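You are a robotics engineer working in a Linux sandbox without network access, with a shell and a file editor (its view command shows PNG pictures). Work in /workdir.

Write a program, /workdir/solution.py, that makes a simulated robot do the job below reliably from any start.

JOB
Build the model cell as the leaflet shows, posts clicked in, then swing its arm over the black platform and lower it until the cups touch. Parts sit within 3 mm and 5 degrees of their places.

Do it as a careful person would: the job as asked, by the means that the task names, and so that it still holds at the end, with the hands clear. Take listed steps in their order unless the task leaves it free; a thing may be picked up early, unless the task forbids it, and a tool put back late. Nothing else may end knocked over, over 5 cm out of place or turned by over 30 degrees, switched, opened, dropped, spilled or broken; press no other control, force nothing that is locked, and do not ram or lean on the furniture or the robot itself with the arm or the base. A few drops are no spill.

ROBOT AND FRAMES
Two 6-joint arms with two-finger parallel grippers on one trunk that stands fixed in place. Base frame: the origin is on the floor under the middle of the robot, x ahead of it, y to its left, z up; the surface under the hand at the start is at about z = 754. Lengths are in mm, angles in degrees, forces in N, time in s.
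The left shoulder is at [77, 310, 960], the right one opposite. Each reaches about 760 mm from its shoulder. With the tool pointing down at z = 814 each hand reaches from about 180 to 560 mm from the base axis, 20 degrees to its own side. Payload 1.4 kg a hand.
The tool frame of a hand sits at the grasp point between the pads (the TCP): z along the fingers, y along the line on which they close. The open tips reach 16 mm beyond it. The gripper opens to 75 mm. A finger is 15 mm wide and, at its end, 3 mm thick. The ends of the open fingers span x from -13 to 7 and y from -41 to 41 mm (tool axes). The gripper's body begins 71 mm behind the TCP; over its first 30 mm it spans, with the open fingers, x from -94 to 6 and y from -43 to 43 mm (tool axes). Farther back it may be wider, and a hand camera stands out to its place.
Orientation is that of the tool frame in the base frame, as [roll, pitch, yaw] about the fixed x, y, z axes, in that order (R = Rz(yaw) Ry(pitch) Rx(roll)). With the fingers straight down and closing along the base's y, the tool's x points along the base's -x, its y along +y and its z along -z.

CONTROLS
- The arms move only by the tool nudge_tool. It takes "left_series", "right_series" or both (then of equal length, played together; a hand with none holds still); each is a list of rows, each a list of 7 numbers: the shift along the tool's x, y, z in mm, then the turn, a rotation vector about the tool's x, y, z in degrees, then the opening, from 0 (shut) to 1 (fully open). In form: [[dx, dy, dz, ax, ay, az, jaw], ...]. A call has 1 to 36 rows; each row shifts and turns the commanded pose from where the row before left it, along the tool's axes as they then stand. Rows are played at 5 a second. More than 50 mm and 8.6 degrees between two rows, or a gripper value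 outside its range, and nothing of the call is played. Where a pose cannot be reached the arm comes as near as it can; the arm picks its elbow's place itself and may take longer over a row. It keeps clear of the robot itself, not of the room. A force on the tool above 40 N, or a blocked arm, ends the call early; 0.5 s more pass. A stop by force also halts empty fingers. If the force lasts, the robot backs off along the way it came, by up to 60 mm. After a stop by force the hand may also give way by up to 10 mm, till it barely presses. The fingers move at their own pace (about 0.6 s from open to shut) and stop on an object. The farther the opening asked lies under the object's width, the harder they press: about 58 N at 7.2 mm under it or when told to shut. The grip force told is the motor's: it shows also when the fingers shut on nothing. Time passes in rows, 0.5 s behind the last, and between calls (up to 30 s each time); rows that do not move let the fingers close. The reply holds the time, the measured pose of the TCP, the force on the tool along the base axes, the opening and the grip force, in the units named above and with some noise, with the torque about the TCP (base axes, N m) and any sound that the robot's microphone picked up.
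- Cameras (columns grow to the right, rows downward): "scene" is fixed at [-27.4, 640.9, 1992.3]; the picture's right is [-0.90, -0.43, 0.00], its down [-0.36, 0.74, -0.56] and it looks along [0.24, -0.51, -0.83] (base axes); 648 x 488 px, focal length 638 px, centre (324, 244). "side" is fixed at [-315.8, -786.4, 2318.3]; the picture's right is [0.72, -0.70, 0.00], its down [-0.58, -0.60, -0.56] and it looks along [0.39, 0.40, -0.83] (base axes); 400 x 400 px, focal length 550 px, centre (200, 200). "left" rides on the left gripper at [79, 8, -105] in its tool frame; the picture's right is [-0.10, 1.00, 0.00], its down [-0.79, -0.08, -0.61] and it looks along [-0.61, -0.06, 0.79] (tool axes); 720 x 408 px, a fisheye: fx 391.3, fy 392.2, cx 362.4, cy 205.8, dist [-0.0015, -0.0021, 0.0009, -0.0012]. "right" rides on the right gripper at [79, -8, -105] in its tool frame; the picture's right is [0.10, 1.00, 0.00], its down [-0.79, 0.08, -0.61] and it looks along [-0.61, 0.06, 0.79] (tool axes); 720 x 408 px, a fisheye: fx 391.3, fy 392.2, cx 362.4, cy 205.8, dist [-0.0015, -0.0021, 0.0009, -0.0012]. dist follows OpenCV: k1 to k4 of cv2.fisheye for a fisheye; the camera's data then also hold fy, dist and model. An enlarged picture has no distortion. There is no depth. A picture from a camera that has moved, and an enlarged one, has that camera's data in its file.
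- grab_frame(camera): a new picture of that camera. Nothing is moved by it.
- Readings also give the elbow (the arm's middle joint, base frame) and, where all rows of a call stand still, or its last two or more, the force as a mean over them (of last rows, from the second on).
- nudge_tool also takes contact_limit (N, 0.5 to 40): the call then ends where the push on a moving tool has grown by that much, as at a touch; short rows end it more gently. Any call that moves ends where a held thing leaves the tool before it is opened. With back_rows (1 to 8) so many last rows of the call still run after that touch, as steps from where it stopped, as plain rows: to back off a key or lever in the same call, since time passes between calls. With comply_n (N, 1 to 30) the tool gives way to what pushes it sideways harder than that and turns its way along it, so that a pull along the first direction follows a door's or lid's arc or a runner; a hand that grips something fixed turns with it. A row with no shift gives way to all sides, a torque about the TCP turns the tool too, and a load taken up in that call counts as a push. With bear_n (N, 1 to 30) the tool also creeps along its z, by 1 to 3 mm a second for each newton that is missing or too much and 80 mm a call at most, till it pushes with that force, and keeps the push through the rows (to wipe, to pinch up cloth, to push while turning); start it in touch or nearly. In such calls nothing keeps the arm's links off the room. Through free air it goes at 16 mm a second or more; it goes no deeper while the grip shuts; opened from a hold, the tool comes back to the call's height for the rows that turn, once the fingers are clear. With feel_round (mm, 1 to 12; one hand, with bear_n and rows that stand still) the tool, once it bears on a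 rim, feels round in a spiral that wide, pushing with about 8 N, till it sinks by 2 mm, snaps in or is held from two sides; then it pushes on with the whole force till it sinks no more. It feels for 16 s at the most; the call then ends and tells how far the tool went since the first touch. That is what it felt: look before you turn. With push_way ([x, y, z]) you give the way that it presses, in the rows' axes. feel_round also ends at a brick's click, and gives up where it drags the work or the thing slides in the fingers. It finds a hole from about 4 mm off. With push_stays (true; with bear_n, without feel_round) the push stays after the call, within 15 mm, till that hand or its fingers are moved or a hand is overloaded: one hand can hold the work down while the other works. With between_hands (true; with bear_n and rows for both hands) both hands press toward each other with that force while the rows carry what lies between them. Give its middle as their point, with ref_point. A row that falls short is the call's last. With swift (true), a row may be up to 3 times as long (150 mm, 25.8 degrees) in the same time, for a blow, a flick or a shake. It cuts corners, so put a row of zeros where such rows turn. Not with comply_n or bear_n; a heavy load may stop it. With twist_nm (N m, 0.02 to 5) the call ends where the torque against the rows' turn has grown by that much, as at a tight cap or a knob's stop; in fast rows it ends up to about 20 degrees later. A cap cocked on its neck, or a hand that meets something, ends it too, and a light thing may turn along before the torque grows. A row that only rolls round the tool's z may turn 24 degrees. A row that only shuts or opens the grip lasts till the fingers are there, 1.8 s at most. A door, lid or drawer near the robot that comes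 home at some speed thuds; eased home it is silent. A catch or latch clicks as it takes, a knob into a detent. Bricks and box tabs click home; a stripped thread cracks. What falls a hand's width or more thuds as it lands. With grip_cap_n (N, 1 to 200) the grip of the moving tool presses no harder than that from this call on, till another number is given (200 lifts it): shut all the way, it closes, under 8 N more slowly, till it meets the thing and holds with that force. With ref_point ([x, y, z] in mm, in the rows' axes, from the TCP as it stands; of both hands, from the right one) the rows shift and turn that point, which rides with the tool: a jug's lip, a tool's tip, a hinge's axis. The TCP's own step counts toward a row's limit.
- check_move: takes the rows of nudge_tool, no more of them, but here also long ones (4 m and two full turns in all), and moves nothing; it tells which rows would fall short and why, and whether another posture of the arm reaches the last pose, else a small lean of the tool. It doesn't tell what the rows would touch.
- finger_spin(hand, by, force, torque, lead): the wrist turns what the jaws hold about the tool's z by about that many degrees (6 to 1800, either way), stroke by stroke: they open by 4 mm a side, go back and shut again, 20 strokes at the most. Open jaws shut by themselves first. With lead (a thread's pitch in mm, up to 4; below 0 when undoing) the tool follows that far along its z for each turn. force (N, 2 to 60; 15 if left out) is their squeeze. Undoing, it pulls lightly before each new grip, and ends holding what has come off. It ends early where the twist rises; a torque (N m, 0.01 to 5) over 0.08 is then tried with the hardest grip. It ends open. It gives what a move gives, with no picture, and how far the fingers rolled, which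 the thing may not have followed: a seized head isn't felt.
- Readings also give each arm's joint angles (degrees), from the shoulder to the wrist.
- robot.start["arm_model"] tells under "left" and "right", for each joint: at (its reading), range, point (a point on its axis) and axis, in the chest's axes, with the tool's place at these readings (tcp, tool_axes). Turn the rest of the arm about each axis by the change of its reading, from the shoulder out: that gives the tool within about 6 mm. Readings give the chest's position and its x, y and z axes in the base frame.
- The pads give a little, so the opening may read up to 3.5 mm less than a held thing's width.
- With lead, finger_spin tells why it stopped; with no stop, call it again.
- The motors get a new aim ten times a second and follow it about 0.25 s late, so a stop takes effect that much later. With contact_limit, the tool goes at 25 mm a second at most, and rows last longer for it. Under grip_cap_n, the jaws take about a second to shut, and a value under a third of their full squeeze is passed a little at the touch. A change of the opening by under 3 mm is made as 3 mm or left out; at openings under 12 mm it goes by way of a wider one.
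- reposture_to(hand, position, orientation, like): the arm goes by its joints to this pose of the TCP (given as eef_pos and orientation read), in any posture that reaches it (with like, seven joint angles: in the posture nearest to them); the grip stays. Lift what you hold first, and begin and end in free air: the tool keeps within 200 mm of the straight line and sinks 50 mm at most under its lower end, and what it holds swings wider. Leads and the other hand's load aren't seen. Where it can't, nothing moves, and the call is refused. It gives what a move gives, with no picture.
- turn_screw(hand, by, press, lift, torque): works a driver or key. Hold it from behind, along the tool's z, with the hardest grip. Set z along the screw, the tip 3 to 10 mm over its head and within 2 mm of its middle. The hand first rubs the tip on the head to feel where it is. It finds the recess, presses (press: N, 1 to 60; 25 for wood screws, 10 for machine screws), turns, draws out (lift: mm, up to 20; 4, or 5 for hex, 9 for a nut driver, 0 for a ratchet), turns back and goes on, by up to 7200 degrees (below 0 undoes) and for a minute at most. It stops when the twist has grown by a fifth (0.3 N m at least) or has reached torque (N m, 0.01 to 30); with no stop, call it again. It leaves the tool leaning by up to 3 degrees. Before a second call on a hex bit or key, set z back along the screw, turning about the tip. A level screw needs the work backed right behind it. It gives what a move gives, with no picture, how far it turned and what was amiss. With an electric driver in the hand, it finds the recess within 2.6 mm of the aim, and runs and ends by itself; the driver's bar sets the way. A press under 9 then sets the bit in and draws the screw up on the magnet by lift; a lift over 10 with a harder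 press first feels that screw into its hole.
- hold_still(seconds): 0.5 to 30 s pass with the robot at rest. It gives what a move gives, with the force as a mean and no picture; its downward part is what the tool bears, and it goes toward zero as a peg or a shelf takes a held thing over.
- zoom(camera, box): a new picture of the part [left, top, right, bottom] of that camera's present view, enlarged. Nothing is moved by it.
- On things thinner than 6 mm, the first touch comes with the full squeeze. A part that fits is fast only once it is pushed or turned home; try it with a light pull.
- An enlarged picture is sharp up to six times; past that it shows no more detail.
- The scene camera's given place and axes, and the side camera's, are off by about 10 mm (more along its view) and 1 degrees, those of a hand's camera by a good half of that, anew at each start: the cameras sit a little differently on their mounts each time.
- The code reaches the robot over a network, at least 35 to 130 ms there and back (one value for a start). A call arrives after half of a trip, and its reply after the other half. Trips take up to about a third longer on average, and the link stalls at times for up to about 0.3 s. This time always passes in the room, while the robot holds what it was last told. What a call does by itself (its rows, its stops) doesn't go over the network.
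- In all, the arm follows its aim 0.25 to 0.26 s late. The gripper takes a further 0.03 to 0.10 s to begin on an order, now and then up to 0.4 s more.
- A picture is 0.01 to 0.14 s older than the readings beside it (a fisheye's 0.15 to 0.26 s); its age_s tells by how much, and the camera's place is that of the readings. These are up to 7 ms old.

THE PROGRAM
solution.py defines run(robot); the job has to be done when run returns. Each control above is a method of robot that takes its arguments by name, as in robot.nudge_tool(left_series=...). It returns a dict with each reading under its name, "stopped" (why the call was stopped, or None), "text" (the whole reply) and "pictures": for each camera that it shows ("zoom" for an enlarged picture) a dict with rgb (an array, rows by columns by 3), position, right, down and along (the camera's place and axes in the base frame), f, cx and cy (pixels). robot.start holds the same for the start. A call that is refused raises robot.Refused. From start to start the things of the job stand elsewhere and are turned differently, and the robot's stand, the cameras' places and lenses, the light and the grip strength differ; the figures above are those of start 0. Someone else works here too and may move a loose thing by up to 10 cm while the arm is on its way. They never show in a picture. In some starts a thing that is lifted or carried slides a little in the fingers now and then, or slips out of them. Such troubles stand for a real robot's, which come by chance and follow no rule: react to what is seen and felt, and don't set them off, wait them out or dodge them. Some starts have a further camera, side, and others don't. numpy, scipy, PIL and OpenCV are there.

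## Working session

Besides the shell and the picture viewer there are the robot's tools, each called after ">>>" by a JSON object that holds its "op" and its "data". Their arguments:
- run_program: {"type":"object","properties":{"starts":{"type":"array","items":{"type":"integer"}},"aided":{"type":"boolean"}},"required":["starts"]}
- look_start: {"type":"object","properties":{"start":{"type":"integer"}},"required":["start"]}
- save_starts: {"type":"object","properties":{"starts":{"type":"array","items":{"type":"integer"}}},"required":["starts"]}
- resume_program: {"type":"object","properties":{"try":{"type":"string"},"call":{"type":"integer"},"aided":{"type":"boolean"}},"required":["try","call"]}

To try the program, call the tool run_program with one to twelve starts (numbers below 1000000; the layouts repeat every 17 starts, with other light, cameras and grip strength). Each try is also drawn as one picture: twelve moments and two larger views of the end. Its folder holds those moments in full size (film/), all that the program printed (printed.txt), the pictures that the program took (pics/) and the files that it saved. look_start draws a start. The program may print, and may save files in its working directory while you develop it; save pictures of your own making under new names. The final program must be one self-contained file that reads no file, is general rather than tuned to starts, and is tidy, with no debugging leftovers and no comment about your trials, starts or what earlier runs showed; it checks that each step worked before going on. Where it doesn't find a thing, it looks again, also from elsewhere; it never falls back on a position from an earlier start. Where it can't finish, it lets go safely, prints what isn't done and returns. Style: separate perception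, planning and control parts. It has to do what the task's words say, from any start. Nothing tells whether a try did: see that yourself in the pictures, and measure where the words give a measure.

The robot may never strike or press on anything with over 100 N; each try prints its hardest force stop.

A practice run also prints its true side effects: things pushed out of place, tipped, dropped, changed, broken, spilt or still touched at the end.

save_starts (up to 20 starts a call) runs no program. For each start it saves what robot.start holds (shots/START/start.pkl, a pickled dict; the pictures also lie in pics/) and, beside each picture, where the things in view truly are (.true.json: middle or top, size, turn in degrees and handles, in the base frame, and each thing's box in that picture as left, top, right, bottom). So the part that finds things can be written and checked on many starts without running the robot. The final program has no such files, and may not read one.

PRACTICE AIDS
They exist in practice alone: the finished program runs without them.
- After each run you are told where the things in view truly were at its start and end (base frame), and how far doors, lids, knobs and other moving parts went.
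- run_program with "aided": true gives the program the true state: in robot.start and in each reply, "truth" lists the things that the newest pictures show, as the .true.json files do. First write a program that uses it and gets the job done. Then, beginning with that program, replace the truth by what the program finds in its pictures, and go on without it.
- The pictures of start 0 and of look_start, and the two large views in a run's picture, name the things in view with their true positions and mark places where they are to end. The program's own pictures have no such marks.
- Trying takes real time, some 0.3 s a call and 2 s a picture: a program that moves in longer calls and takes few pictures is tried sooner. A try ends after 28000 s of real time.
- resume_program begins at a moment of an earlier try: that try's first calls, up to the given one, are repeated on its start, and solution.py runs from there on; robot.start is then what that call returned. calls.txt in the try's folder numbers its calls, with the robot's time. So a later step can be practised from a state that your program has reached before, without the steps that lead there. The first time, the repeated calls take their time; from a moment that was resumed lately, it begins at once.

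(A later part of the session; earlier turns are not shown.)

>>> {"op": "run_program", "data": {"starts": [99,100,101,103,104,105,106,107,108,109,110,111]}}

```text
start 99: the program ran to its end; ended at 435 s after 234 calls; force stops 0; side effects: none; picture: runs/048_start99/film.png
truly, at the start (base frame, mm): model platform middle [337.0, -279.0, 749.0], turned -87.0 degrees; model cheese middle [242.0, 196.0, 755.0], turned -30.0 degrees; model cheese middle [587.0, 427.0, 755.0], turned -63.0 degrees; model cheese middle [357.0, 411.0, 755.0], turned -123.0 degrees; magazine post middle [490.0, 368.0, 808.0], turned -90.0 degrees; magazine post middle [490.0, 320.0, 808.0], turned -90.0 degrees; magazine post middle [490.0, 272.0, 808.0], turned -90.0 degrees; model arm middle [458.0, 4.0, 907.0], turned to 35.0 degrees (shut -6.0, open 40.0); model arm turret middle [446.0, 35.0, 803.0], turned to 70.0 degrees (shut -25.0, open 85.0); model cell leaflet middle [689.0, 82.0, 873.0], turned -80.0 degrees
truly, at the end (base frame, mm): model platform middle [353.0, -93.0, 763.0], turned -128.0 degrees; model cheese middle [370.0, 144.0, 769.0], turned 106.0 degrees; model cheese middle [370.0, 145.0, 829.0], turned -77.0 degrees; model cheese middle [370.0, 145.0, 799.0], turned -63.0 degrees; magazine post middle [353.0, 116.0, 809.0], turned -45.0 degrees; magazine post middle [353.0, 174.0, 809.0], turned -75.0 degrees; magazine post middle [403.0, 145.0, 809.0], turned -149.0 degrees
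truly, parts that move: model arm turns from -6 (shut) to 40 (open) degrees: 35 at the start, -0.1 to 36.2 on the way, -0.1 at the end; model arm turret turns from -25 (shut) to 85 (open) degrees: 70 at the start, -0.1 to 70.8 on the way, 0.1 at the end
The cell is built and its arm is lowered.

start 100: the program ran to its end; ended at 513 s after 262 calls; force stops 0; side effects: none; picture: runs/048_start100/film.png
truly, at the start (base frame, mm): model platform middle [446.0, -501.0, 749.0], turned -117.0 degrees; model cheese middle [254.0, 132.0, 755.0], turned -120.0 degrees; model cheese middle [553.0, 41.0, 755.0], turned -155.0 degrees; model cheese middle [439.0, 308.0, 755.0], turned 79.0 degrees; magazine post middle [490.0, 168.0, 808.0], turned -90.0 degrees; magazine post middle [490.0, 120.0, 808.0], turned -90.0 degrees; magazine post middle [490.0, 72.0, 808.0], turned -90.0 degrees; model arm middle [458.0, -196.0, 907.0], turned to 35.0 degrees (shut -6.0, open 40.0); model arm turret middle [446.0, -165.0, 803.0], turned to 70.0 degrees (shut -25.0, open 85.0); model cell leaflet middle [702.0, -102.0, 873.0], turned -90.0 degrees
truly, at the end (base frame, mm): model platform middle [353.0, -293.0, 763.0], turned -128.0 degrees; model cheese middle [370.0, -56.0, 799.0], turned -60.0 degrees; model cheese middle [369.0, -54.0, 769.0], turned 145.0 degrees; model cheese middle [371.0, -55.0, 829.0], turned 34.0 degrees; magazine post middle [353.0, -84.0, 809.0], turned 61.0 degrees; magazine post middle [353.0, -26.0, 809.0], turned -60.0 degrees; magazine post middle [403.0, -55.0, 809.0], turned -105.0 degrees; model arm middle [400.0, -234.0, 884.0], turned to -0.1 degrees (shut -6.0, open 40.0); model arm turret middle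 [454.0, -172.0, 803.0], turned to 0.7 degrees (shut -25.0, open 85.0)
truly, parts that move: model arm turns from -6 (shut) to 40 (open) degrees: 35 at the start, -0.1 to 35.8 on the way, -0.1 at the end; model arm turret turns from -25 (shut) to 85 (open) degrees: 70 at the start, -0.4 to 71 on the way, 0.7 at the end
The cell is built and its arm is lowered.

start 101: the program ran to its end; ended at 529 s after 261 calls; force stops 0; side effects: none; picture: runs/048_start101/film.png
truly, at the start (base frame, mm): model platform middle [376.0, -492.0, 749.0], turned 175.0 degrees; model cheese middle [493.0, 287.0, 755.0], turned 66.0 degrees; model cheese middle [307.0, 121.0, 755.0], turned -44.0 degrees; model cheese middle [310.0, 236.0, 755.0], turned -130.0 degrees; magazine post middle [490.0, 168.0, 808.0], turned -90.0 degrees; magazine post middle [490.0, 120.0, 808.0], turned -90.0 degrees; magazine post middle [490.0, 72.0, 808.0], turned -90.0 degrees; model arm middle [458.0, -196.0, 907.0], turned to 35.0 degrees (shut -6.0, open 40.0); model arm turret middle [446.0, -165.0, 803.0], turned to 70.0 degrees (shut -25.0, open 85.0); model cell leaflet middle [660.0, -219.0, 873.0], turned -102.0 degrees
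truly, at the end (base frame, mm): model platform middle [353.0, -294.0, 763.0], turned -128.0 degrees; model cheese middle [370.0, -54.0, 829.0], turned 21.0 degrees; model cheese middle [370.0, -54.0, 769.0], turned -48.0 degrees; model cheese middle [369.0, -55.0, 799.0], turned -86.0 degrees; magazine post middle [353.0, -84.0, 809.0], turned -16.0 degrees; magazine post middle [353.0, -26.0, 809.0], turned -75.0 degrees; magazine post middle [403.0, -55.0, 809.0], turned -90.0 degrees; model arm middle [400.0, -233.0, 884.0], turned to -0.1 degrees (shut -6.0, open 40.0); model arm turret middle [454.0, -172.0, 803.0], turned to 0.1 degrees (shut -25.0, open 85.0)
truly, parts that move: model arm turns from -6 (shut) to 40 (open) degrees: 35 at the start, -0.1 to 35.7 on the way, -0.1 at the end; model arm turret turns from -25 (shut) to 85 (open) degrees: 70 at the start, -0.9 to 70.3 on the way, 0.1 at the end
The cell is built and its arm is lowered.

start 103: the program ran to its end; ended at 468 s after 258 calls; force stops 0; side effects: none; picture: runs/048_start103/film.png
truly, at the start (base frame, mm): model platform middle [378.0, -370.0, 749.0], turned -37.0 degrees; model cheese middle [349.0, 251.0, 755.0], turned -124.0 degrees; model cheese middle [564.0, 147.0, 755.0], turned 50.0 degrees; model cheese middle [575.0, 295.0, 755.0], turned -65.0 degrees; magazine post middle [490.0, 268.0, 808.0], turned -90.0 degrees; magazine post middle [490.0, 220.0, 808.0], turned -90.0 degrees; magazine post middle [490.0, 172.0, 808.0], turned -90.0 degrees; model arm middle [458.0, -96.0, 907.0], turned to 35.0 degrees (shut -6.0, open 40.0); model arm turret middle [446.0, -65.0, 803.0], turned to 70.0 degrees (shut -25.0, open 85.0); model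 cell leaflet middle [649.0, -191.0, 873.0], turned -84.0 degrees
truly, at the end (base frame, mm): model platform middle [353.0, -193.0, 763.0], turned -128.0 degrees; model cheese middle [370.0, 45.0, 769.0], turned -49.0 degrees; model cheese middle [370.0, 46.0, 799.0], turned 21.0 degrees; model cheese middle [370.0, 45.0, 829.0], turned -80.0 degrees; magazine post middle [353.0, 16.0, 809.0], turned -30.0 degrees; magazine post middle [353.0, 74.0, 809.0], turned -75.0 degrees; magazine post middle [403.0, 45.0, 809.0], turned -165.0 degrees; model arm middle [400.0, -134.0, 884.0], turned to -0.1 degrees (shut -6.0, open 40.0)
truly, parts that move: model arm turns from -6 (shut) to 40 (open) degrees: 35 at the start, -0.1 to 35.6 on the way, -0.1 at the end; model arm turret turns from -25 (shut) to 85 (open) degrees: 70 at the start, -0.5 to 70.3 on the way, 0.6 at the end
The cell is built and its arm is lowered.

start 104: the program ran to its end; ended at 539 s after 265 calls; force stops 0; side effects: none; picture: runs/048_start104/film.png
truly, at the start (base frame, mm): model platform middle [299.0, -465.0, 749.0], turned -131.0 degrees; model cheese middle [571.0, 146.0, 755.0], turned -88.0 degrees; model cheese middle [326.0, 212.0, 755.0], turned 40.0 degrees; model cheese middle [236.0, 265.0, 755.0], turned -63.0 degrees; magazine post middle [490.0, 218.0, 808.0], turned -90.0 degrees; magazine post middle [490.0, 170.0, 808.0], turned -90.0 degrees; magazine post middle [490.0, 122.0, 808.0], turned -90.0 degrees; model arm middle [458.0, -146.0, 907.0], turned to 35.0 degrees (shut -6.0, open 40.0); model arm turret middle [446.0, -115.0, 803.0], turned to 70.0 degrees (shut -25.0, open 85.0); model cell leaflet middle [709.0,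 -128.0, 873.0], turned -103.0 degrees
truly, at the end (base frame, mm): model platform middle [353.0, -243.0, 763.0], turned -128.0 degrees; model cheese middle [369.0, -4.0, 799.0], turned -28.0 degrees; model cheese middle [370.0, -5.0, 769.0], turned 115.0 degrees; model cheese middle [370.0, -5.0, 829.0], turned -18.0 degrees; magazine post middle [353.0, -34.0, 809.0], turned -15.0 degrees; magazine post middle [353.0, 24.0, 809.0], turned -75.0 degrees; magazine post middle [403.0, -5.0, 809.0], turned -164.0 degrees; model arm middle [400.0, -184.0, 884.0], turned to -0.1 degrees (shut -6.0, open 40.0); model arm turret middle [454.0, -122.0, 803.0], turned to 0.9 degrees (shut -25.0, open 85.0)
truly, parts that move: model arm turns from -6 (shut) to 40 (open) degrees: 35 at the start, -0.1 to 35.5 on the way, -0.1 at the end; model arm turret turns from -25 (shut) to 85 (open) degrees: 70 at the start, -0.4 to 70 on the way, 0.9 at the end
The cell is built and its arm is lowered.

start 105: the program ran to its end; ended at 500 s after 251 calls; force stops 0; side effects: none; picture: runs/048_start105/film.png
truly, at the start (base frame, mm): model platform middle [274.0, -458.0, 749.0], turned -31.0 degrees; model cheese middle [416.0, 76.0, 755.0], turned -7.0 degrees; model cheese middle [538.0, 290.0, 755.0], turned 45.0 degrees; model cheese middle [376.0, 315.0, 755.0], turned -64.0 degrees; magazine post middle [490.0, 168.0, 808.0], turned -90.0 degrees; magazine post middle [490.0, 120.0, 808.0], turned -90.0 degrees; magazine post middle [490.0, 72.0, 808.0], turned -90.0 degrees; model arm middle [458.0, -196.0, 907.0], turned to 35.0 degrees (shut -6.0, open 40.0); model arm turret middle [446.0, -165.0, 803.0], turned to 70.0 degrees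 (shut -25.0, open 85.0); model cell leaflet middle [667.0, -174.0, 873.0], turned -98.0 degrees
truly, at the end (base frame, mm): model platform middle [353.0, -293.0, 763.0], turned 52.0 degrees; model cheese middle [370.0, -55.0, 769.0], turned -82.0 degrees; model cheese middle [370.0, -55.0, 829.0], turned 0.0 degrees; model cheese middle [369.0, -55.0, 799.0], turned -124.0 degrees; magazine post middle [353.0, -84.0, 809.0], turned -31.0 degrees; magazine post middle [353.0, -26.0, 809.0], turned -75.0 degrees; magazine post middle [403.0, -55.0, 809.0], turned -106.0 degrees; model arm middle [399.0, -233.0, 884.0], turned to -0.1 degrees (shut -6.0, open 40.0); model arm turret middle [454.0, -172.0, 803.0], turned to -0.1 degrees (shut -25.0, open 85.0)
truly, parts that move: model arm turns from -6 (shut) to 40 (open) degrees: 35 at the start, -0.1 to 35.7 on the way, -0.1 at the end; model arm turret turns from -25 (shut) to 85 (open) degrees: 70 at the start, -1.2 to 70.6 on the way, -0.1 at the end
The cell is built and its arm is lowered.

start 106: the program ran to its end; ended at 497 s after 253 calls; force stops 0; side effects: none; picture: runs/048_start106/film.png
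truly, at the start (base frame, mm): model platform middle [358.0, -491.0, 749.0], turned 65.0 degrees; model cheese middle [566.0, 206.0, 755.0], turned -169.0 degrees; model cheese middle [349.0, 243.0, 755.0], turned -12.0 degrees; model cheese middle [226.0, 109.0, 755.0], turned 41.0 degrees; magazine post middle [440.0, 168.0, 808.0], turned -90.0 degrees; magazine post middle [440.0, 120.0, 808.0], turned -90.0 degrees; magazine post middle [440.0, 72.0, 808.0], turned -90.0 degrees; model arm middle [408.0, -196.0, 907.0], turned to 35.0 degrees (shut -6.0, open 40.0); model arm turret middle [396.0, -165.0, 803.0], turned to 70.0 degrees (shut -25.0, open 85.0); model cell leaflet middle [582.0, -279.0, 873.0], turned -92.0 degrees
truly, at the end (base frame, mm): model platform middle [303.0, -294.0, 763.0], turned 52.0 degrees; model cheese middle [320.0, -55.0, 829.0], turned 161.0 degrees; model cheese middle [319.0, -54.0, 799.0], turned -27.0 degrees; model cheese middle [321.0, -55.0, 769.0], turned 161.0 degrees; magazine post middle [303.0, -84.0, 809.0], turned -31.0 degrees; magazine post middle [303.0, -26.0, 809.0], turned -89.0 degrees; magazine post middle [353.0, -55.0, 809.0], turned -151.0 degrees; model arm middle [349.0, -233.0, 884.0], turned to -0.1 degrees (shut -6.0, open 40.0); model arm turret middle [404.0, -173.0, 803.0], turned to -0.3 degrees (shut -25.0, open 85.0); model cell leaflet middle [582.0, -279.0, 873.0], turned -92.0 degrees
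truly, parts that move: model arm turns from -6 (shut) to 40 (open) degrees: 35 at the start, -0.1 to 35.6 on the way, -0.1 at the end; model arm turret turns from -25 (shut) to 85 (open) degrees: 70 at the start, -0.7 to 70.1 on the way, -0.3 at the end
The cell is built and its arm is lowered.

start 107: the program ran to its end; ended at 448 s after 237 calls; force stops 0; side effects: none; picture: runs/048_start107/film.png
truly, at the start (base frame, mm): model platform middle [319.0, -399.0, 749.0], turned -114.0 degrees; model cheese middle [281.0, 400.0, 755.0], turned -147.0 degrees; model cheese middle [597.0, 340.0, 755.0], turned -113.0 degrees; model cheese middle [240.0, 107.0, 755.0], turned 49.0 degrees; magazine post middle [490.0, 268.0, 808.0], turned -90.0 degrees; magazine post middle [490.0, 220.0, 808.0], turned -90.0 degrees; magazine post middle [490.0, 172.0, 808.0], turned -90.0 degrees; model arm middle [458.0, -96.0, 907.0], turned to 35.0 degrees (shut -6.0, open 40.0); model arm turret middle [446.0, -65.0, 803.0], turned to 70.0 degrees (shut -25.0, open 85.0)
truly, at the end (base frame, mm): model platform middle [353.0, -193.0, 763.0], turned -128.0 degrees; model cheese middle [369.0, 44.0, 799.0], turned 109.0 degrees; model cheese middle [371.0, 45.0, 829.0], turned -143.0 degrees; model cheese middle [370.0, 45.0, 769.0], turned 169.0 degrees; magazine post middle [353.0, 16.0, 809.0], turned -30.0 degrees; magazine post middle [353.0, 74.0, 809.0], turned -60.0 degrees; magazine post middle [403.0, 45.0, 809.0], turned -165.0 degrees; model arm middle [401.0, -134.0, 884.0], turned to -0.1 degrees (shut -6.0, open 40.0)
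truly, parts that move: model arm turns from -6 (shut) to 40 (open) degrees: 35 at the start, -0.1 to 35.3 on the way, -0.1 at the end; model arm turret turns from -25 (shut) to 85 (open) degrees: 70 at the start, -0.1 to 70.8 on the way, 1.1 at the end
The cell is built and its arm is lowered.

start 108: the program ran to its end; ended at 454 s after 240 calls; force stops 0; side effects: none; picture: runs/048_start108/film.png
truly, at the start (base frame, mm): model platform middle [307.0, -293.0, 749.0], turned -131.0 degrees; model cheese middle [560.0, 156.0, 755.0], turned -73.0 degrees; model cheese middle [377.0, 304.0, 755.0], turned -95.0 degrees; model cheese middle [372.0, 198.0, 755.0], turned -131.0 degrees; magazine post middle [490.0, 318.0, 808.0], turned -90.0 degrees; magazine post middle [490.0, 270.0, 808.0], turned -90.0 degrees; magazine post middle [490.0, 222.0, 808.0], turned -90.0 degrees; model arm middle [458.0, -46.0, 907.0], turned to 35.0 degrees (shut -6.0, open 40.0); model arm turret middle [446.0, -15.0, 803.0], turned to 70.0 degrees (shut -25.0, open 85.0)
truly, at the end (base frame, mm): model platform middle [353.0, -143.0, 763.0], turned 52.0 degrees; model cheese middle [371.0, 95.0, 799.0], turned 2.0 degrees; model cheese middle [370.0, 94.0, 829.0], turned -95.0 degrees; model cheese middle [370.0, 96.0, 769.0], turned -11.0 degrees; magazine post middle [353.0, 66.0, 809.0], turned -30.0 degrees; magazine post middle [353.0, 124.0, 809.0], turned -89.0 degrees; magazine post middle [403.0, 95.0, 809.0], turned -121.0 degrees; model arm middle [399.0, -83.0, 884.0], turned to -0.1 degrees (shut -6.0, open 40.0)
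truly, parts that move: model arm turns from -6 (shut) to 40 (open) degrees: 35 at the start, -0.1 to 35.4 on the way, -0.1 at the end; model arm turret turns from -25 (shut) to 85 (open) degrees: 70 at the start, -0.5 to 70.3 on the way, -0.1 at the end
The cell is built and its arm is lowered.

start 109: the program ran to its end; ended at 492 s after 248 calls; force stops 0; side effects: none; picture: runs/048_start109/film.png
truly, at the start (base frame, mm): model platform middle [582.0, -358.0, 749.0], turned 32.0 degrees; model cheese middle [391.0, 260.0, 755.0], turned -148.0 degrees; model cheese middle [295.0, 79.0, 755.0], turned -2.0 degrees; model cheese middle [323.0, 382.0, 755.0], turned 11.0 degrees; magazine post middle [540.0, 268.0, 808.0], turned -90.0 degrees; magazine post middle [540.0, 220.0, 808.0], turned -90.0 degrees; magazine post middle [540.0, 172.0, 808.0], turned -90.0 degrees; model arm middle [508.0, -96.0, 907.0], turned to 35.0 degrees (shut -6.0, open 40.0); model arm turret middle [496.0, -65.0, 803.0], turned to 70.0 degrees (shut -25.0, open 85.0)
truly, at the end (base frame, mm): model platform middle [403.0, -193.0, 763.0], turned 52.0 degrees; model cheese middle [420.0, 45.0, 799.0], turned -178.0 degrees; model cheese middle [420.0, 46.0, 769.0], turned 14.0 degrees; model cheese middle [420.0, 45.0, 829.0], turned -64.0 degrees; magazine post middle [403.0, 16.0, 809.0], turned -30.0 degrees; magazine post middle [403.0, 74.0, 809.0], turned -150.0 degrees; magazine post middle [453.0, 45.0, 809.0], turned -90.0 degrees; model arm middle [450.0, -134.0, 884.0], turned to -0.1 degrees (shut -6.0, open 40.0)
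truly, parts that move: model arm turns from -6 (shut) to 40 (open) degrees: 35 at the start, -0.1 to 35.1 on the way, -0.1 at the end; model arm turret turns from -25 (shut) to 85 (open) degrees: 70 at the start, 0.2 to 70.6 on the way, 0.8 at the end
The cell is built and its arm is lowered.

start 110: the program ran to its end; ended at 473 s after 249 calls; force stops 0; side effects: none; picture: runs/048_start110/film.png
truly, at the start (base frame, mm): model platform middle [462.0, -356.0, 749.0], turned 40.0 degrees; model cheese middle [335.0, 272.0, 755.0], turned -42.0 degrees; model cheese middle [459.0, 315.0, 755.0], turned -61.0 degrees; model cheese middle [640.0, 230.0, 755.0], turned 53.0 degrees; magazine post middle [540.0, 318.0, 808.0], turned -90.0 degrees; magazine post middle [540.0, 270.0, 808.0], turned -90.0 degrees; magazine post middle [540.0, 222.0, 808.0], turned -90.0 degrees; model arm middle [508.0, -46.0, 907.0], turned to 35.0 degrees (shut -6.0, open 40.0); model arm turret middle [496.0, -15.0, 803.0], turned to 70.0 degrees (shut -25.0, open 85.0)
truly, at the end (base frame, mm): model platform middle [403.0, -143.0, 763.0], turned -128.0 degrees; model cheese middle [420.0, 96.0, 769.0], turned 47.0 degrees; model cheese middle [420.0, 95.0, 799.0], turned -75.0 degrees; model cheese middle [419.0, 94.0, 829.0], turned 8.0 degrees; magazine post middle [403.0, 66.0, 809.0], turned -15.0 degrees; magazine post middle [403.0, 124.0, 809.0], turned -105.0 degrees; magazine post middle [453.0, 95.0, 809.0], turned 135.0 degrees
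truly, parts that move: model arm turns from -6 (shut) to 40 (open) degrees: 35 at the start, -0.1 to 36.7 on the way, -0.1 at the end; model arm turret turns from -25 (shut) to 85 (open) degrees: 70 at the start, -0.1 to 70 on the way, 0.4 at the end
The cell is built and its arm is lowered.

start 111: the program ran to its end; ended at 551 s after 273 calls; force stops 0; side effects: none; picture: runs/048_start111/film.png
truly, at the start (base frame, mm): model platform middle [359.0, -409.0, 749.0], turned 46.0 degrees; model cheese middle [568.0, 232.0, 755.0], turned 18.0 degrees; model cheese middle [395.0, 167.0, 755.0], turned -136.0 degrees; model cheese middle [296.0, 110.0, 755.0], turned 142.0 degrees; magazine post middle [490.0, 218.0, 808.0], turned -90.0 degrees; magazine post middle [490.0, 170.0, 808.0], turned -90.0 degrees; magazine post middle [490.0, 122.0, 808.0], turned -90.0 degrees; model arm middle [458.0, -146.0, 907.0], turned to 35.0 degrees (shut -6.0, open 40.0); model arm turret middle [446.0, -115.0, 803.0], turned to 70.0 degrees (shut -25.0, open 85.0); model cell leaflet middle [734.0, -100.0, 873.0], turned -87.0 degrees
truly, at the end (base frame, mm): model platform middle [353.0, -244.0, 763.0], turned 52.0 degrees; model cheese middle [371.0, -5.0, 829.0], turned 3.0 degrees; model cheese middle [371.0, -5.0, 799.0], turned -151.0 degrees; model cheese middle [370.0, -4.0, 769.0], turned 172.0 degrees; magazine post middle [353.0, -34.0, 809.0], turned -16.0 degrees; magazine post middle [353.0, 24.0, 809.0], turned -74.0 degrees; magazine post middle [403.0, -5.0, 809.0], turned -165.0 degrees; model arm middle [401.0, -184.0, 884.0], turned to -0.1 degrees (shut -6.0, open 40.0)
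truly, parts that move: model arm turns from -6 (shut) to 40 (open) degrees: 35 at the start, -0.1 to 35.1 on the way, -0.1 at the end; model arm turret turns from -25 (shut) to 85 (open) degrees: 70 at the start, 0 to 70 on the way, 1 at the end
The cell is built and its arm is lowered.
```

```bash
cd /workdir; ls runs/048_start111; head -c 1200 runs/048_start111/calls.txt; echo; for d in runs/048_*; do echo $d $(wc -l < $d/calls.txt) $(grep -c -i -E "left the tool|thud|leant|blocked" $d/calls.txt) $(grep -c -i "snap" $d/calls.txt) "$(cat $d/printed.txt | head -3)"; done; cat replay.py | head -40
```

```text
calls.txt
film
film.png
pics
printed.txt
solution.py
1 4.1 s grab_frame
2 4.3 s grab_frame
3 16.9 s nudge_tool
4 17.0 s grab_frame
5 19.3 s nudge_tool
6 19.4 s grab_frame
7 22.9 s nudge_tool
8 23.0 s grab_frame
9 25.6 s nudge_tool
10 25.7 s grab_frame
11 28.1 s nudge_tool
12 32.2 s nudge_tool
13 32.3 s grab_frame
14 35.3 s nudge_tool
15 35.5 s grab_frame
16 39.0 s nudge_tool
17 39.2 s grab_frame
18 41.5 s nudge_tool
19 41.6 s grab_frame
20 45.4 s nudge_tool
21 45.7 s grab_frame
22 45.8 s grab_frame
23 82.2 s nudge_tool
24 82.4 s grab_frame
25 84.8 s nudge_tool
26 84.9 s grab_frame
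27 87.2 s nudge_tool
28 88.8 s nudge_tool
29 90.4 s nudge_tool
30 92.0 s nudge_tool
31 93.7 s nudge_tool
32 95.2 s nudge_tool
33 97.4 s nudge_tool
34 97.5 s grab_frame
35 100.9 s nudge_tool
36 101.0 s grab_frame
37 102.9 s nudge_tool
38 103.0 s grab_frame
39 105.7 s nudge_tool
40 105.8 s grab_frame
41 106.9 s nudge_tool
42 108.0 s nudge_tool
43 109.8 s nudge_tool
44 109.9 s grab_frame
45 136.8 s nudge_tool
46 137.8 s nudge_tool
47 141.5 s nudge_tool
48 141.6 s grab_frame
49 143.8 s nudge_tool
50 143.9 s grab_frame
51 146.3 s nudge_tool
52 147.9 s nudge_tool
53 149.8 s nudge_tool
54 152.1 s nudge_tool
55 152.2 s grab_frame
56 155.6 s nudge_tool
57 155.7 s gr
runs/048_start100 262 0 0 The cell is built and its arm is lowered.
runs/048_start101 261 0 0 The cell is built and its arm is lowered.
runs/048_start103 258 0 0 The cell is built and its arm is lowered.
runs/048_start104 265 0 0 The cell is built and its arm is lowered.
runs/048_start105 251 0 0 The cell is built and its arm is lowered.
runs/048_start106 253 0 0 The cell is built and its arm is lowered.
runs/048_start107 237 0 0 The cell is built and its arm is lowered.
runs/048_start108 240 0 0 The cell is built and its arm is lowered.
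runs/048_start109 248 0 0 The cell is built and its arm is lowered.
runs/048_start110 249 0 0 The cell is built and its arm is lowered.
runs/048_start111 273 0 0 The cell is built and its arm is lowered.
runs/048_start99 234 0 0 The cell is built and its arm is lowered.
from lib import *
import os,re
def recs(run): return pickle.load(open(f'runs/{run}/rec.pkl','rb'))
def pics(run):
    calls=[int(l.split()[0]) for l in open(f'runs/{run}/calls.txt') if 'grab_frame' in l]
    fs=[f for f in sorted(glob.glob(f'runs/{run}/pics/*.png'),key=lambda f:int(os.path.basename(f).split('_')[0])) if not os.path.basename(f).startswith('000')]
    calls=calls[len(calls)-len(fs):]
    if run.startswith('039'):
        for d in [int(m) for m in re.findall(r' c(\d+) .*PRACTICE DROP',open(f'runs/{run}/out.txt').read())]: calls=[c-(c>d) for c in calls]
    return dict(zip(calls,fs))
def obst(d):
    o=Obstacles.__new__(Obstacles); vars(o).update(d); return o
def views_of_rec(m,P):
    vs=[]
    for c,pose,h in zip(m['calls'],m['poses'],m['hidden']):
        v=View(load(P[c])); v.pose=pose; v.hidden=np.unpackbits(h)[:v.hidden.size].reshape(v.hidden.shape); vs.append(v)
    return vs
def measures(run,what=('held','resting'),kind=None):
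    P=pics(run)
    for m in recs(run):
        if m['what'] in what and kind in (None,m['kind']): yield m,views_of_rec(m,P)
src=open('/workdir/src/z_dev.py').read(); exec(src[src.index('def _alive'):src.index("_wrap(Job, '__init__'")])
class FakeRobot:
    def __init__(s,run): s.P=pics(run); s.queue=[]
    def grab_frame(s,camera): return {'pictures':{camera:load(s.P[s.queue.pop(0)])}}
def job_at(run,call): return _alive(pickle.loads(pickle.load(open(f'runs/{run}/states.pkl','rb'))[call]),FakeRobot(run))
def show(bench): return [(x.kind.name, *x.place.round().tolist(), round(heading_of(x.pose[:,0]))) for x in bench.things]
```

View /workdir/runs/048_start111/film.png

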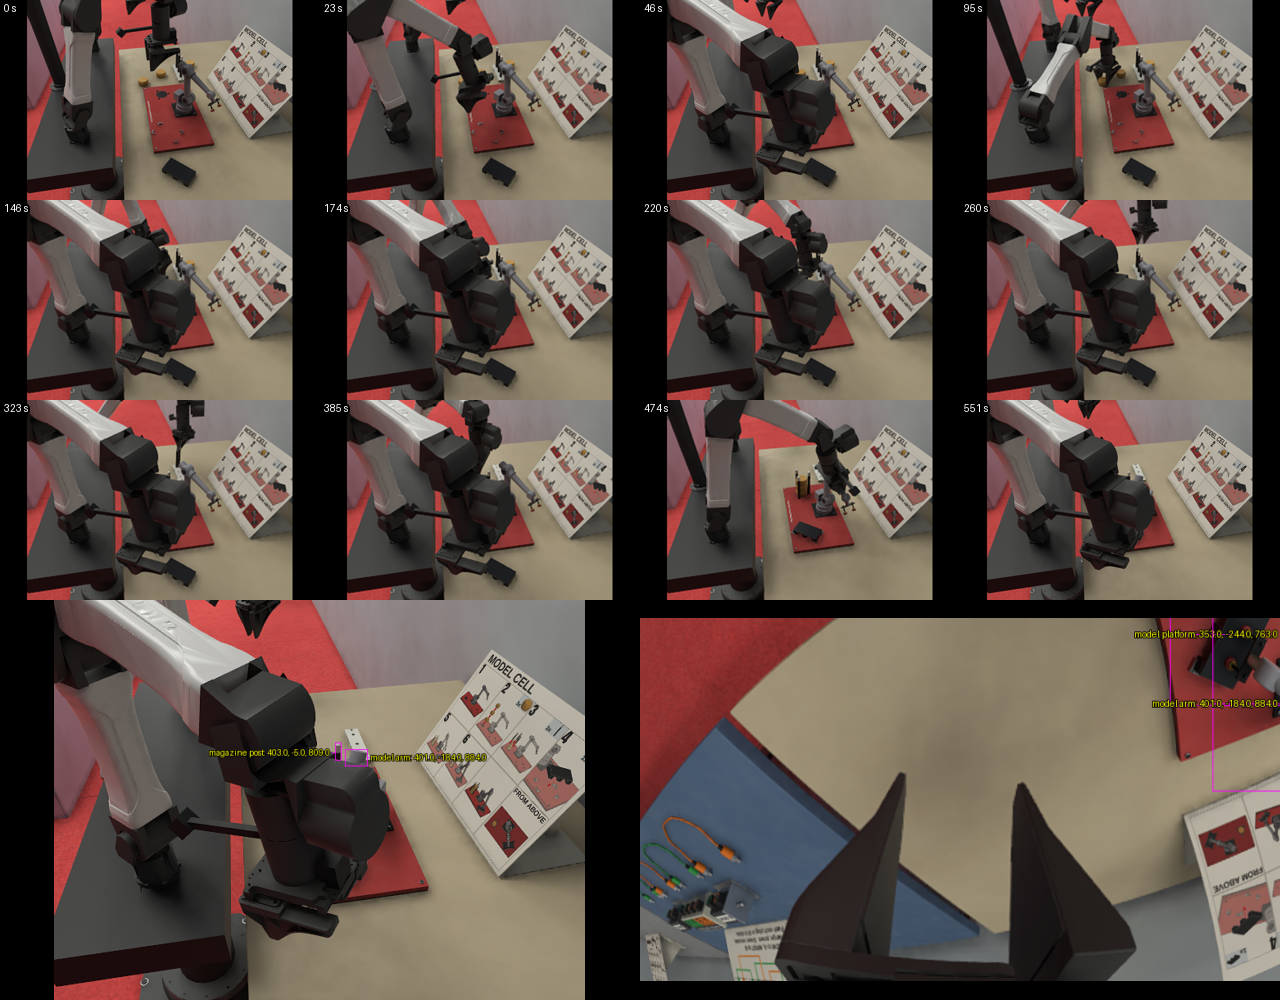

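```bash
cd /workdir && cat > t64.py <<'EOF'
import sys, glob, os
from PIL import Image, ImageDraw
run=sys.argv[1]; a=int(sys.argv[2]) if len(sys.argv)>2 else 0; b=int(sys.argv[3]) if len(sys.argv)>3 else 9999
calls=[int(l.split()[0]) for l in open(f'runs/{run}/calls.txt') if 'grab_frame' in l]
fs=[f for f in sorted(glob.glob(f'runs/{run}/pics/*.png'),key=lambda f:int(os.path.basename(f).split('_')[0])) if not os.path.basename(f).startswith('000')]
calls=calls[len(calls)-len(fs):]
it=[(c,f) for c,f in zip(calls,fs) if a<=c<=b]
W,H,C=160,91,11
im=Image.new('RGB',(W*C,H*((len(it)+C-1)//C)))
for i,(c,f) in enumerate(it):
    t=Image.open(f).convert('RGB').resize((W,H),Image.LANCZOS); ImageDraw.Draw(t).text((2,1),f"{c}{os.path.basename(f).split('_')[1][0]}",fill=(0,255,255))
    im.paste(t,(W*(i%C),H*(i//C)))
im.save(f'v/m_{run}.jpg',quality=88); print(len(it),im.size)
EOF
for s in 111 104 100 101; do python3 t64.py 048_start$s; done; awk '{ if (length>m) m=length } END {print m}' solution.py
```

```text
80 (1760, 728)
77 (1760, 637)
75 (1760, 637)
74 (1760, 637)
134
```

View /workdir/v/m_048_start111.jpg

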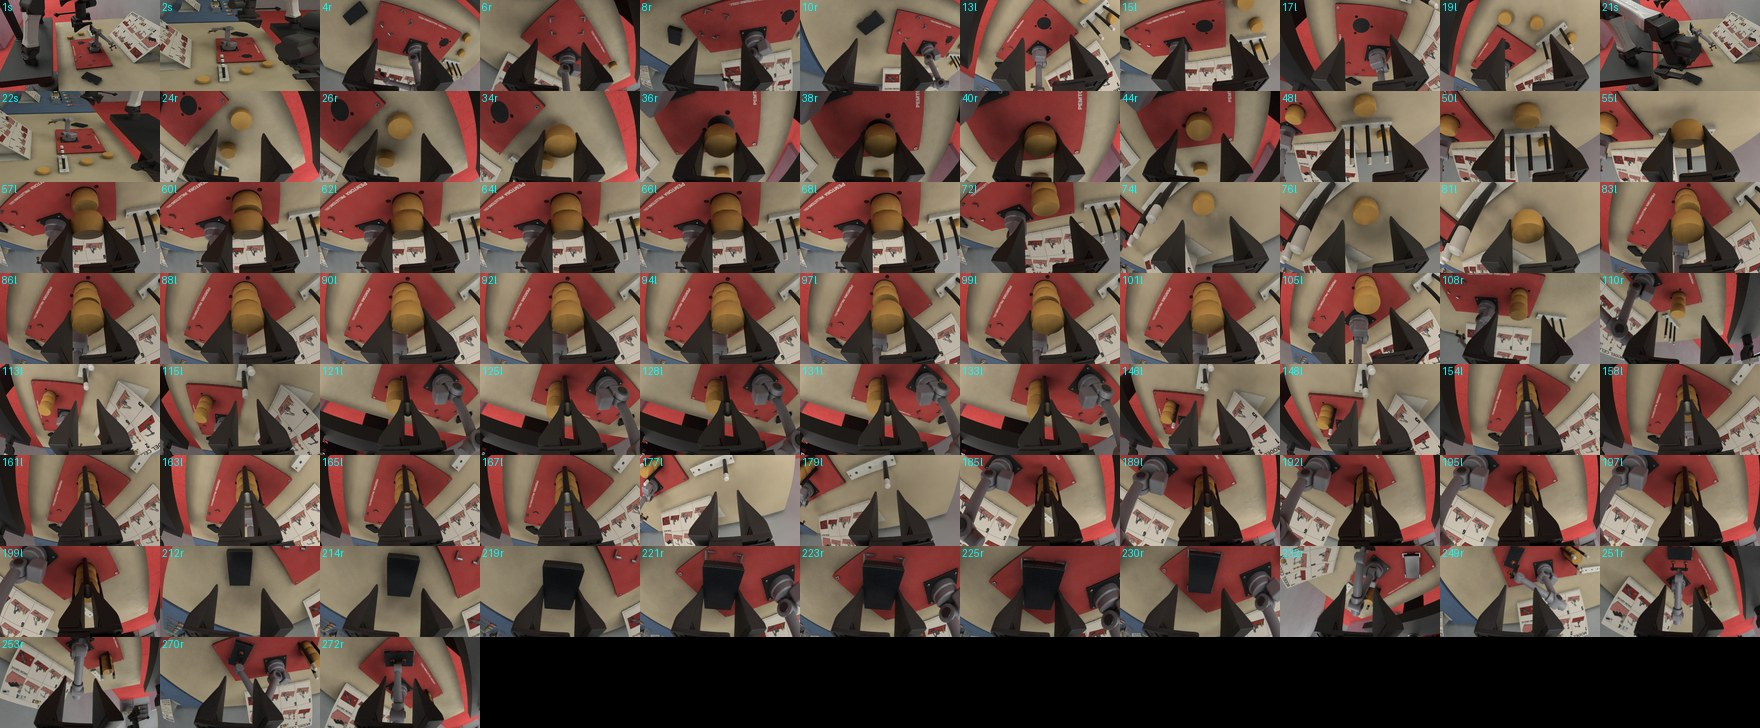

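View /workdir/v/m_048_start104.jpg

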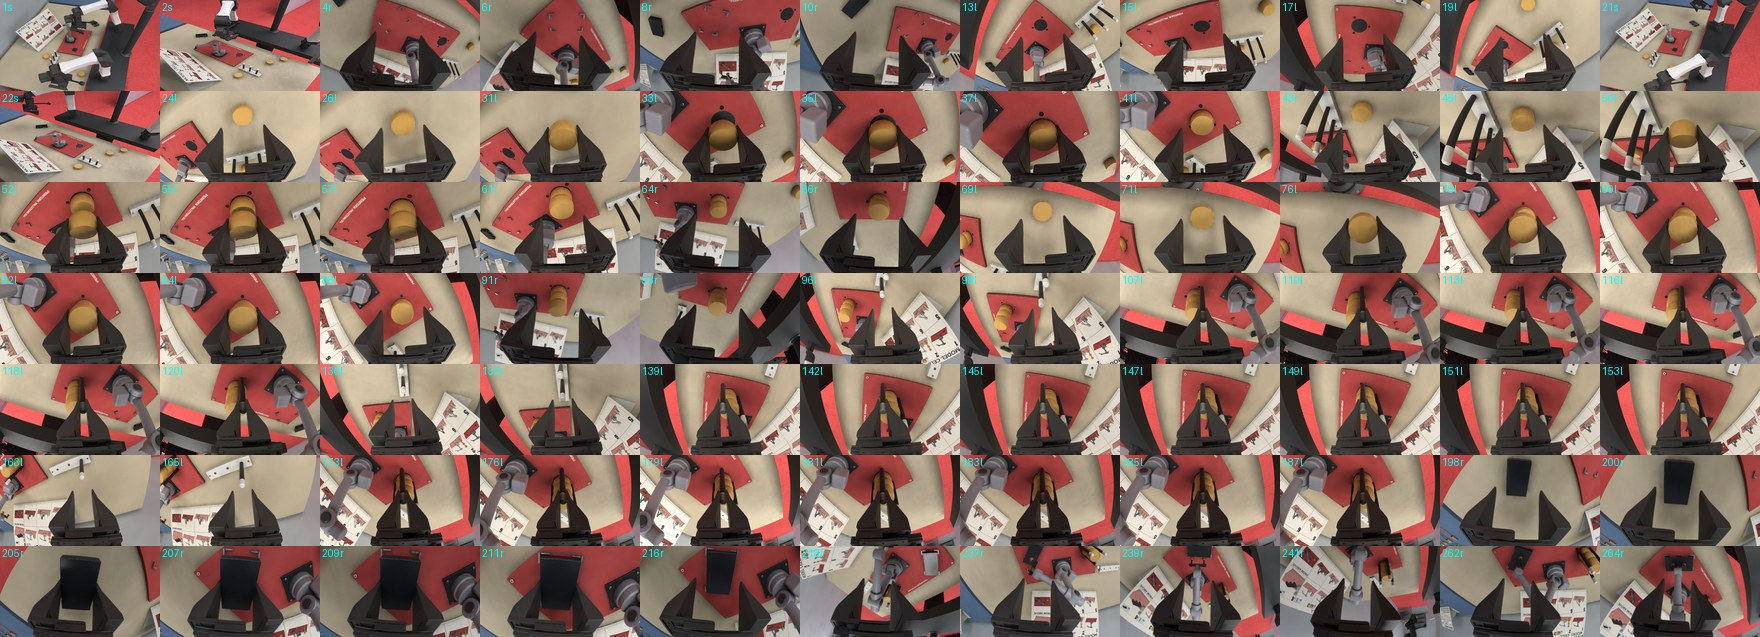

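View /workdir/v/m_048_start100.jpg

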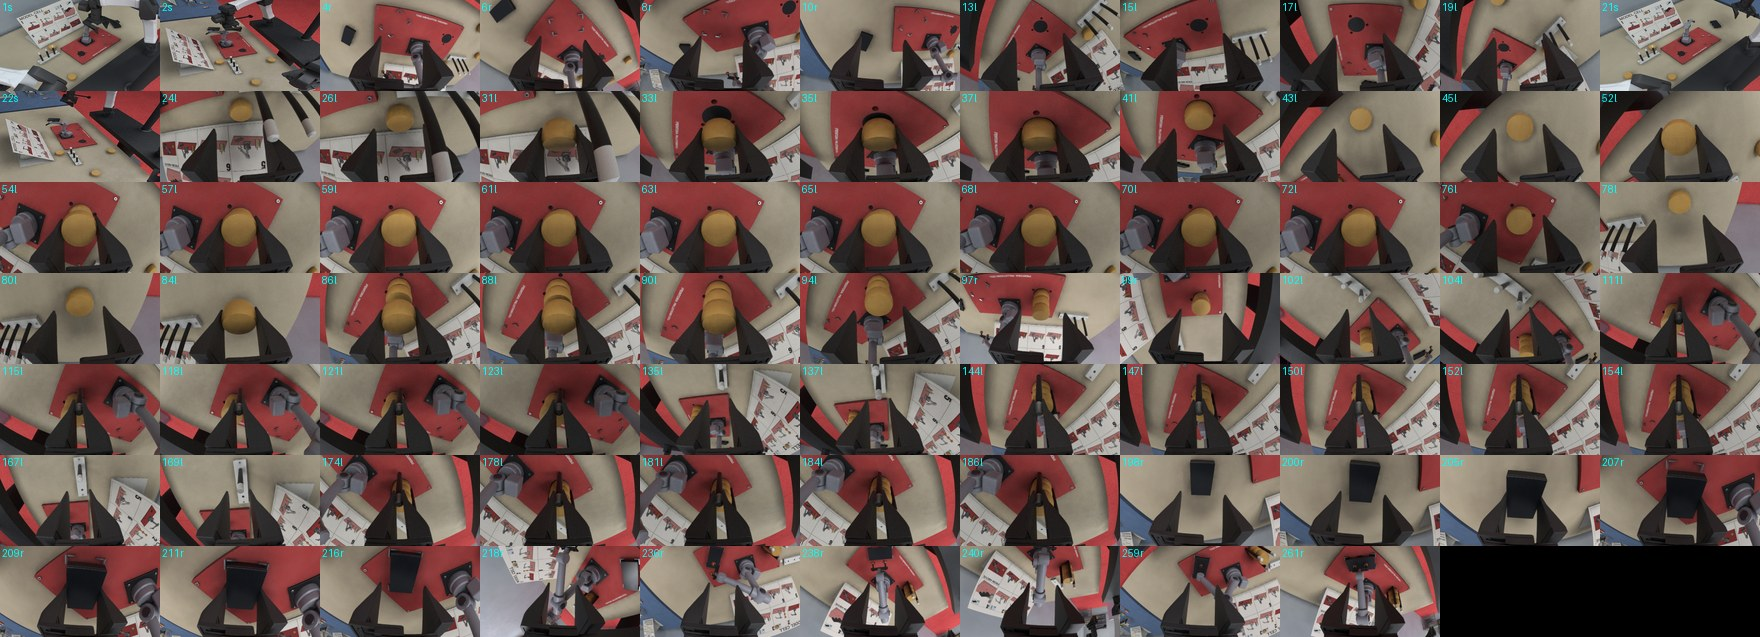

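View /workdir/v/m_048_start101.jpg

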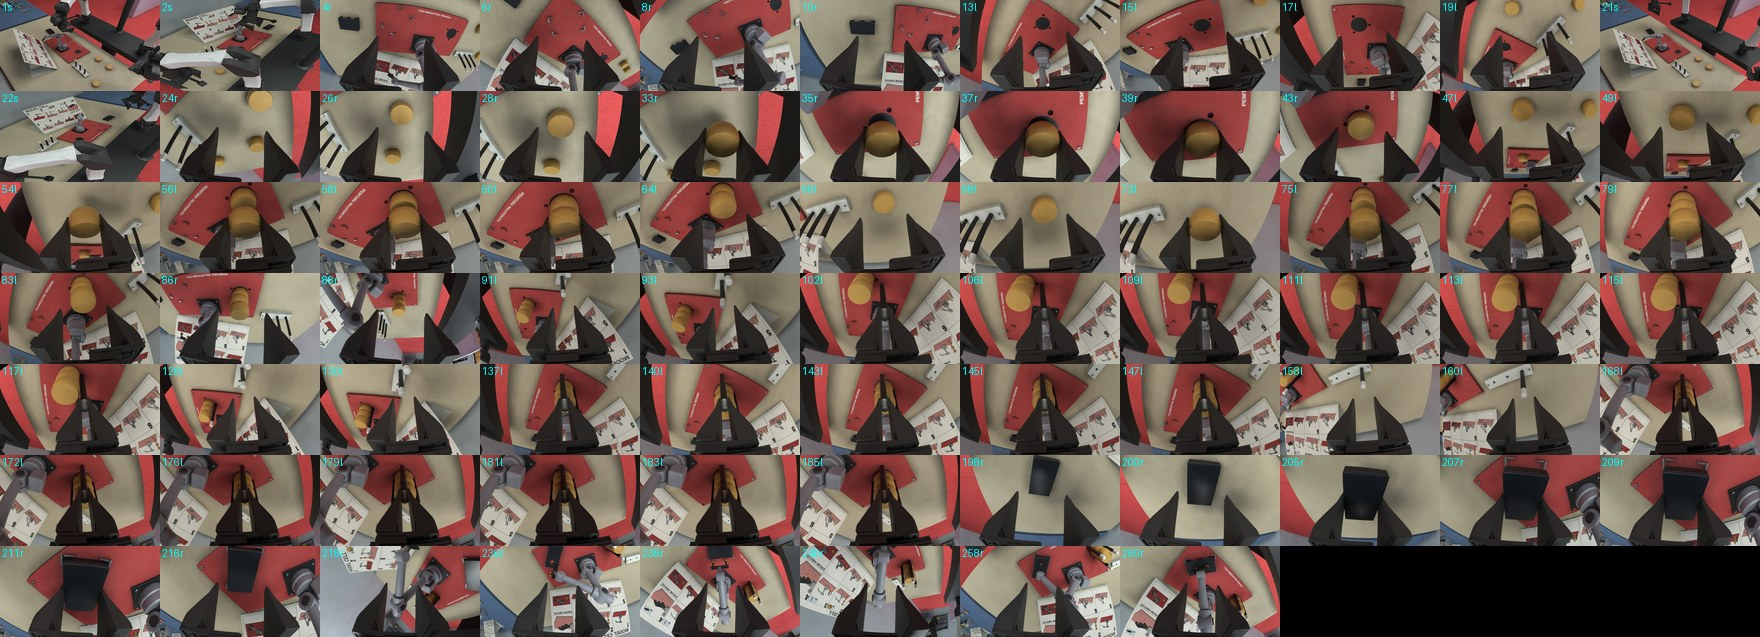

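```bash
cd /workdir && for s in 99 103 105 106 107 108 109 110; do python3 t64.py 048_start$s 22 >/dev/null; done; python3 - <<'EOF'
from PIL import Image
for n,g in enumerate([(99,103),(105,106),(107,108),(109,110)]):
    ims=[Image.open(f'/workdir/v/m_048_start{s}.jpg') for s in g]
    im=Image.new('RGB',(1760,sum(i.height for i in ims)+12),'white'); y=0
    for i in ims: im.paste(i,(0,y)); y+=i.height+12
    im.save(f'/workdir/v/pair{n}.jpg',quality=88)
EOF
cmp solution.py runs/048_start99/solution.py && echo same; grep -n "#" solution.py | sed 's/^\([0-9]*\):.*#/\1 #/' | cut -c1-130; grep -n -E "^(import|from) |print\(" solution.py
```

```text
same
29 # ---------------------------------------------------------------------------------------------
30 # Geometry
31 # ---------------------------------------------------------------------------------------------
141 # A box with these half sizes, grown all round by the radius.
196 # ---------------------------------------------------------------------------------------------
197 # The kit's and the hand's dimensions
198 # ---------------------------------------------------------------------------------------------
200 # about so high above the floor
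215 # The model arm's setting is its swing and its rise in degrees, both counted from where it is to end.
216 # Its joints are given in its own axes (outward, sideways, up) as the leaflet's first picture shows it.
223 # One finger as its camera sees it, in the tool's axes with y counted from its pad: tip, outer and inner edge.
231 # Toppled parts have their own axes: z up, x along the part (from a post's cap to its peg), the origin where it is gripped.
287 # The beam and the pole of the robot's stand, from the middle of its chest.
312 # ---------------------------------------------------------------------------------------------
313 # Perception: pictures, colours and the fitting of outlines
314 # ---------------------------------------------------------------------------------------------
459 # Points on an outline, the outline's direction there, a direction out of the body, and the colours expected.
689 # ---------------------------------------------------------------------------------------------
690 # Perception: finding the things
691 # ---------------------------------------------------------------------------------------------
842 # it looks the same after a turn by this angle
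844 # the height of the pads' middle in its own axes
845 # how far the fingertips reach below that
847 # the hand's heading and lean, and how much speaks against them
848 # how far it may turn and shift between the pads, in its own axes
864 # so many times the play, once a part has slid
886 # Each part of the kit in the ways that it can rest, and how many there are of it.
899 # the hand and its lean in each attempt to take it that came to nothing
993 # One of its ends may be propped up, which only views from several sides can tell.
1003 # one of its ends may be propped up
1047 # A post's width tells too little of its distance, so its sides only place it sideways.
1081 # where a part last went missing
1147 # ---------------------------------------------------------------------------------------------
1148 # The arms: kinematics, and their calibration from pictures of the plate
1149 # ---------------------------------------------------------------------------------------------
1265 # ---------------------------------------------------------------------------------------------
1266 # Planning: hand poses, and free ways between them
1267 # ---------------------------------------------------------------------------------------------
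1269 # in mm, and how fast a way is to widen to that
1271 # short of this the arm is nearly stretched out
1569 # ---------------------------------------------------------------------------------------------
1570 # Control: one arm with its gripper and camera
1571 # ---------------------------------------------------------------------------------------------
1575 # of the joints, in N mm a radian
1604 # a stop resets the command, to a pose that is known only roughly
1763 # ---------------------------------------------------------------------------------------------
1764 # Control: looking about
1765 # ---------------------------------------------------------------------------------------------
1777 # for each fixed camera, how much of the plate it has seen at best, and its pose by that
1952 # ---------------------------------------------------------------------------------------------
1953 # Control: handling the parts and the model arm
1954 # ---------------------------------------------------------------------------------------------
1956 # more than the friction in the model's joints and in the robot's
1962 # how much more the model arm's swing was seen to be than the hand on it told
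2002 # in the rack, the next post may hide its foot
2015 # the friction of the pads holds the hand up
2217 # ---------------------------------------------------------------------------------------------
2218 # The job
2219 # ---------------------------------------------------------------------------------------------
2230 # how often the cups were felt to land since the last swing
2240 # the posts centre a stack as they go in
7:import re
8:from collections import namedtuple
9:from contextlib import suppress
10:from copy import copy
11:from dataclasses import dataclass, replace
12:from functools import cached_property
13:from itertools import product
15:import cv2
16:import numpy as np
17:from scipy.sparse.csgraph import dijkstra
18:from scipy.spatial.transform import Rotation
2280:                    print("A post was pressed hard, but was not heard to click.")
2360:        print("Stopped:", mishap)
2366:    print("Not done: " + ", ".join(name for name, _ in left) if left else "The cell is built and its arm is lowered.")
```

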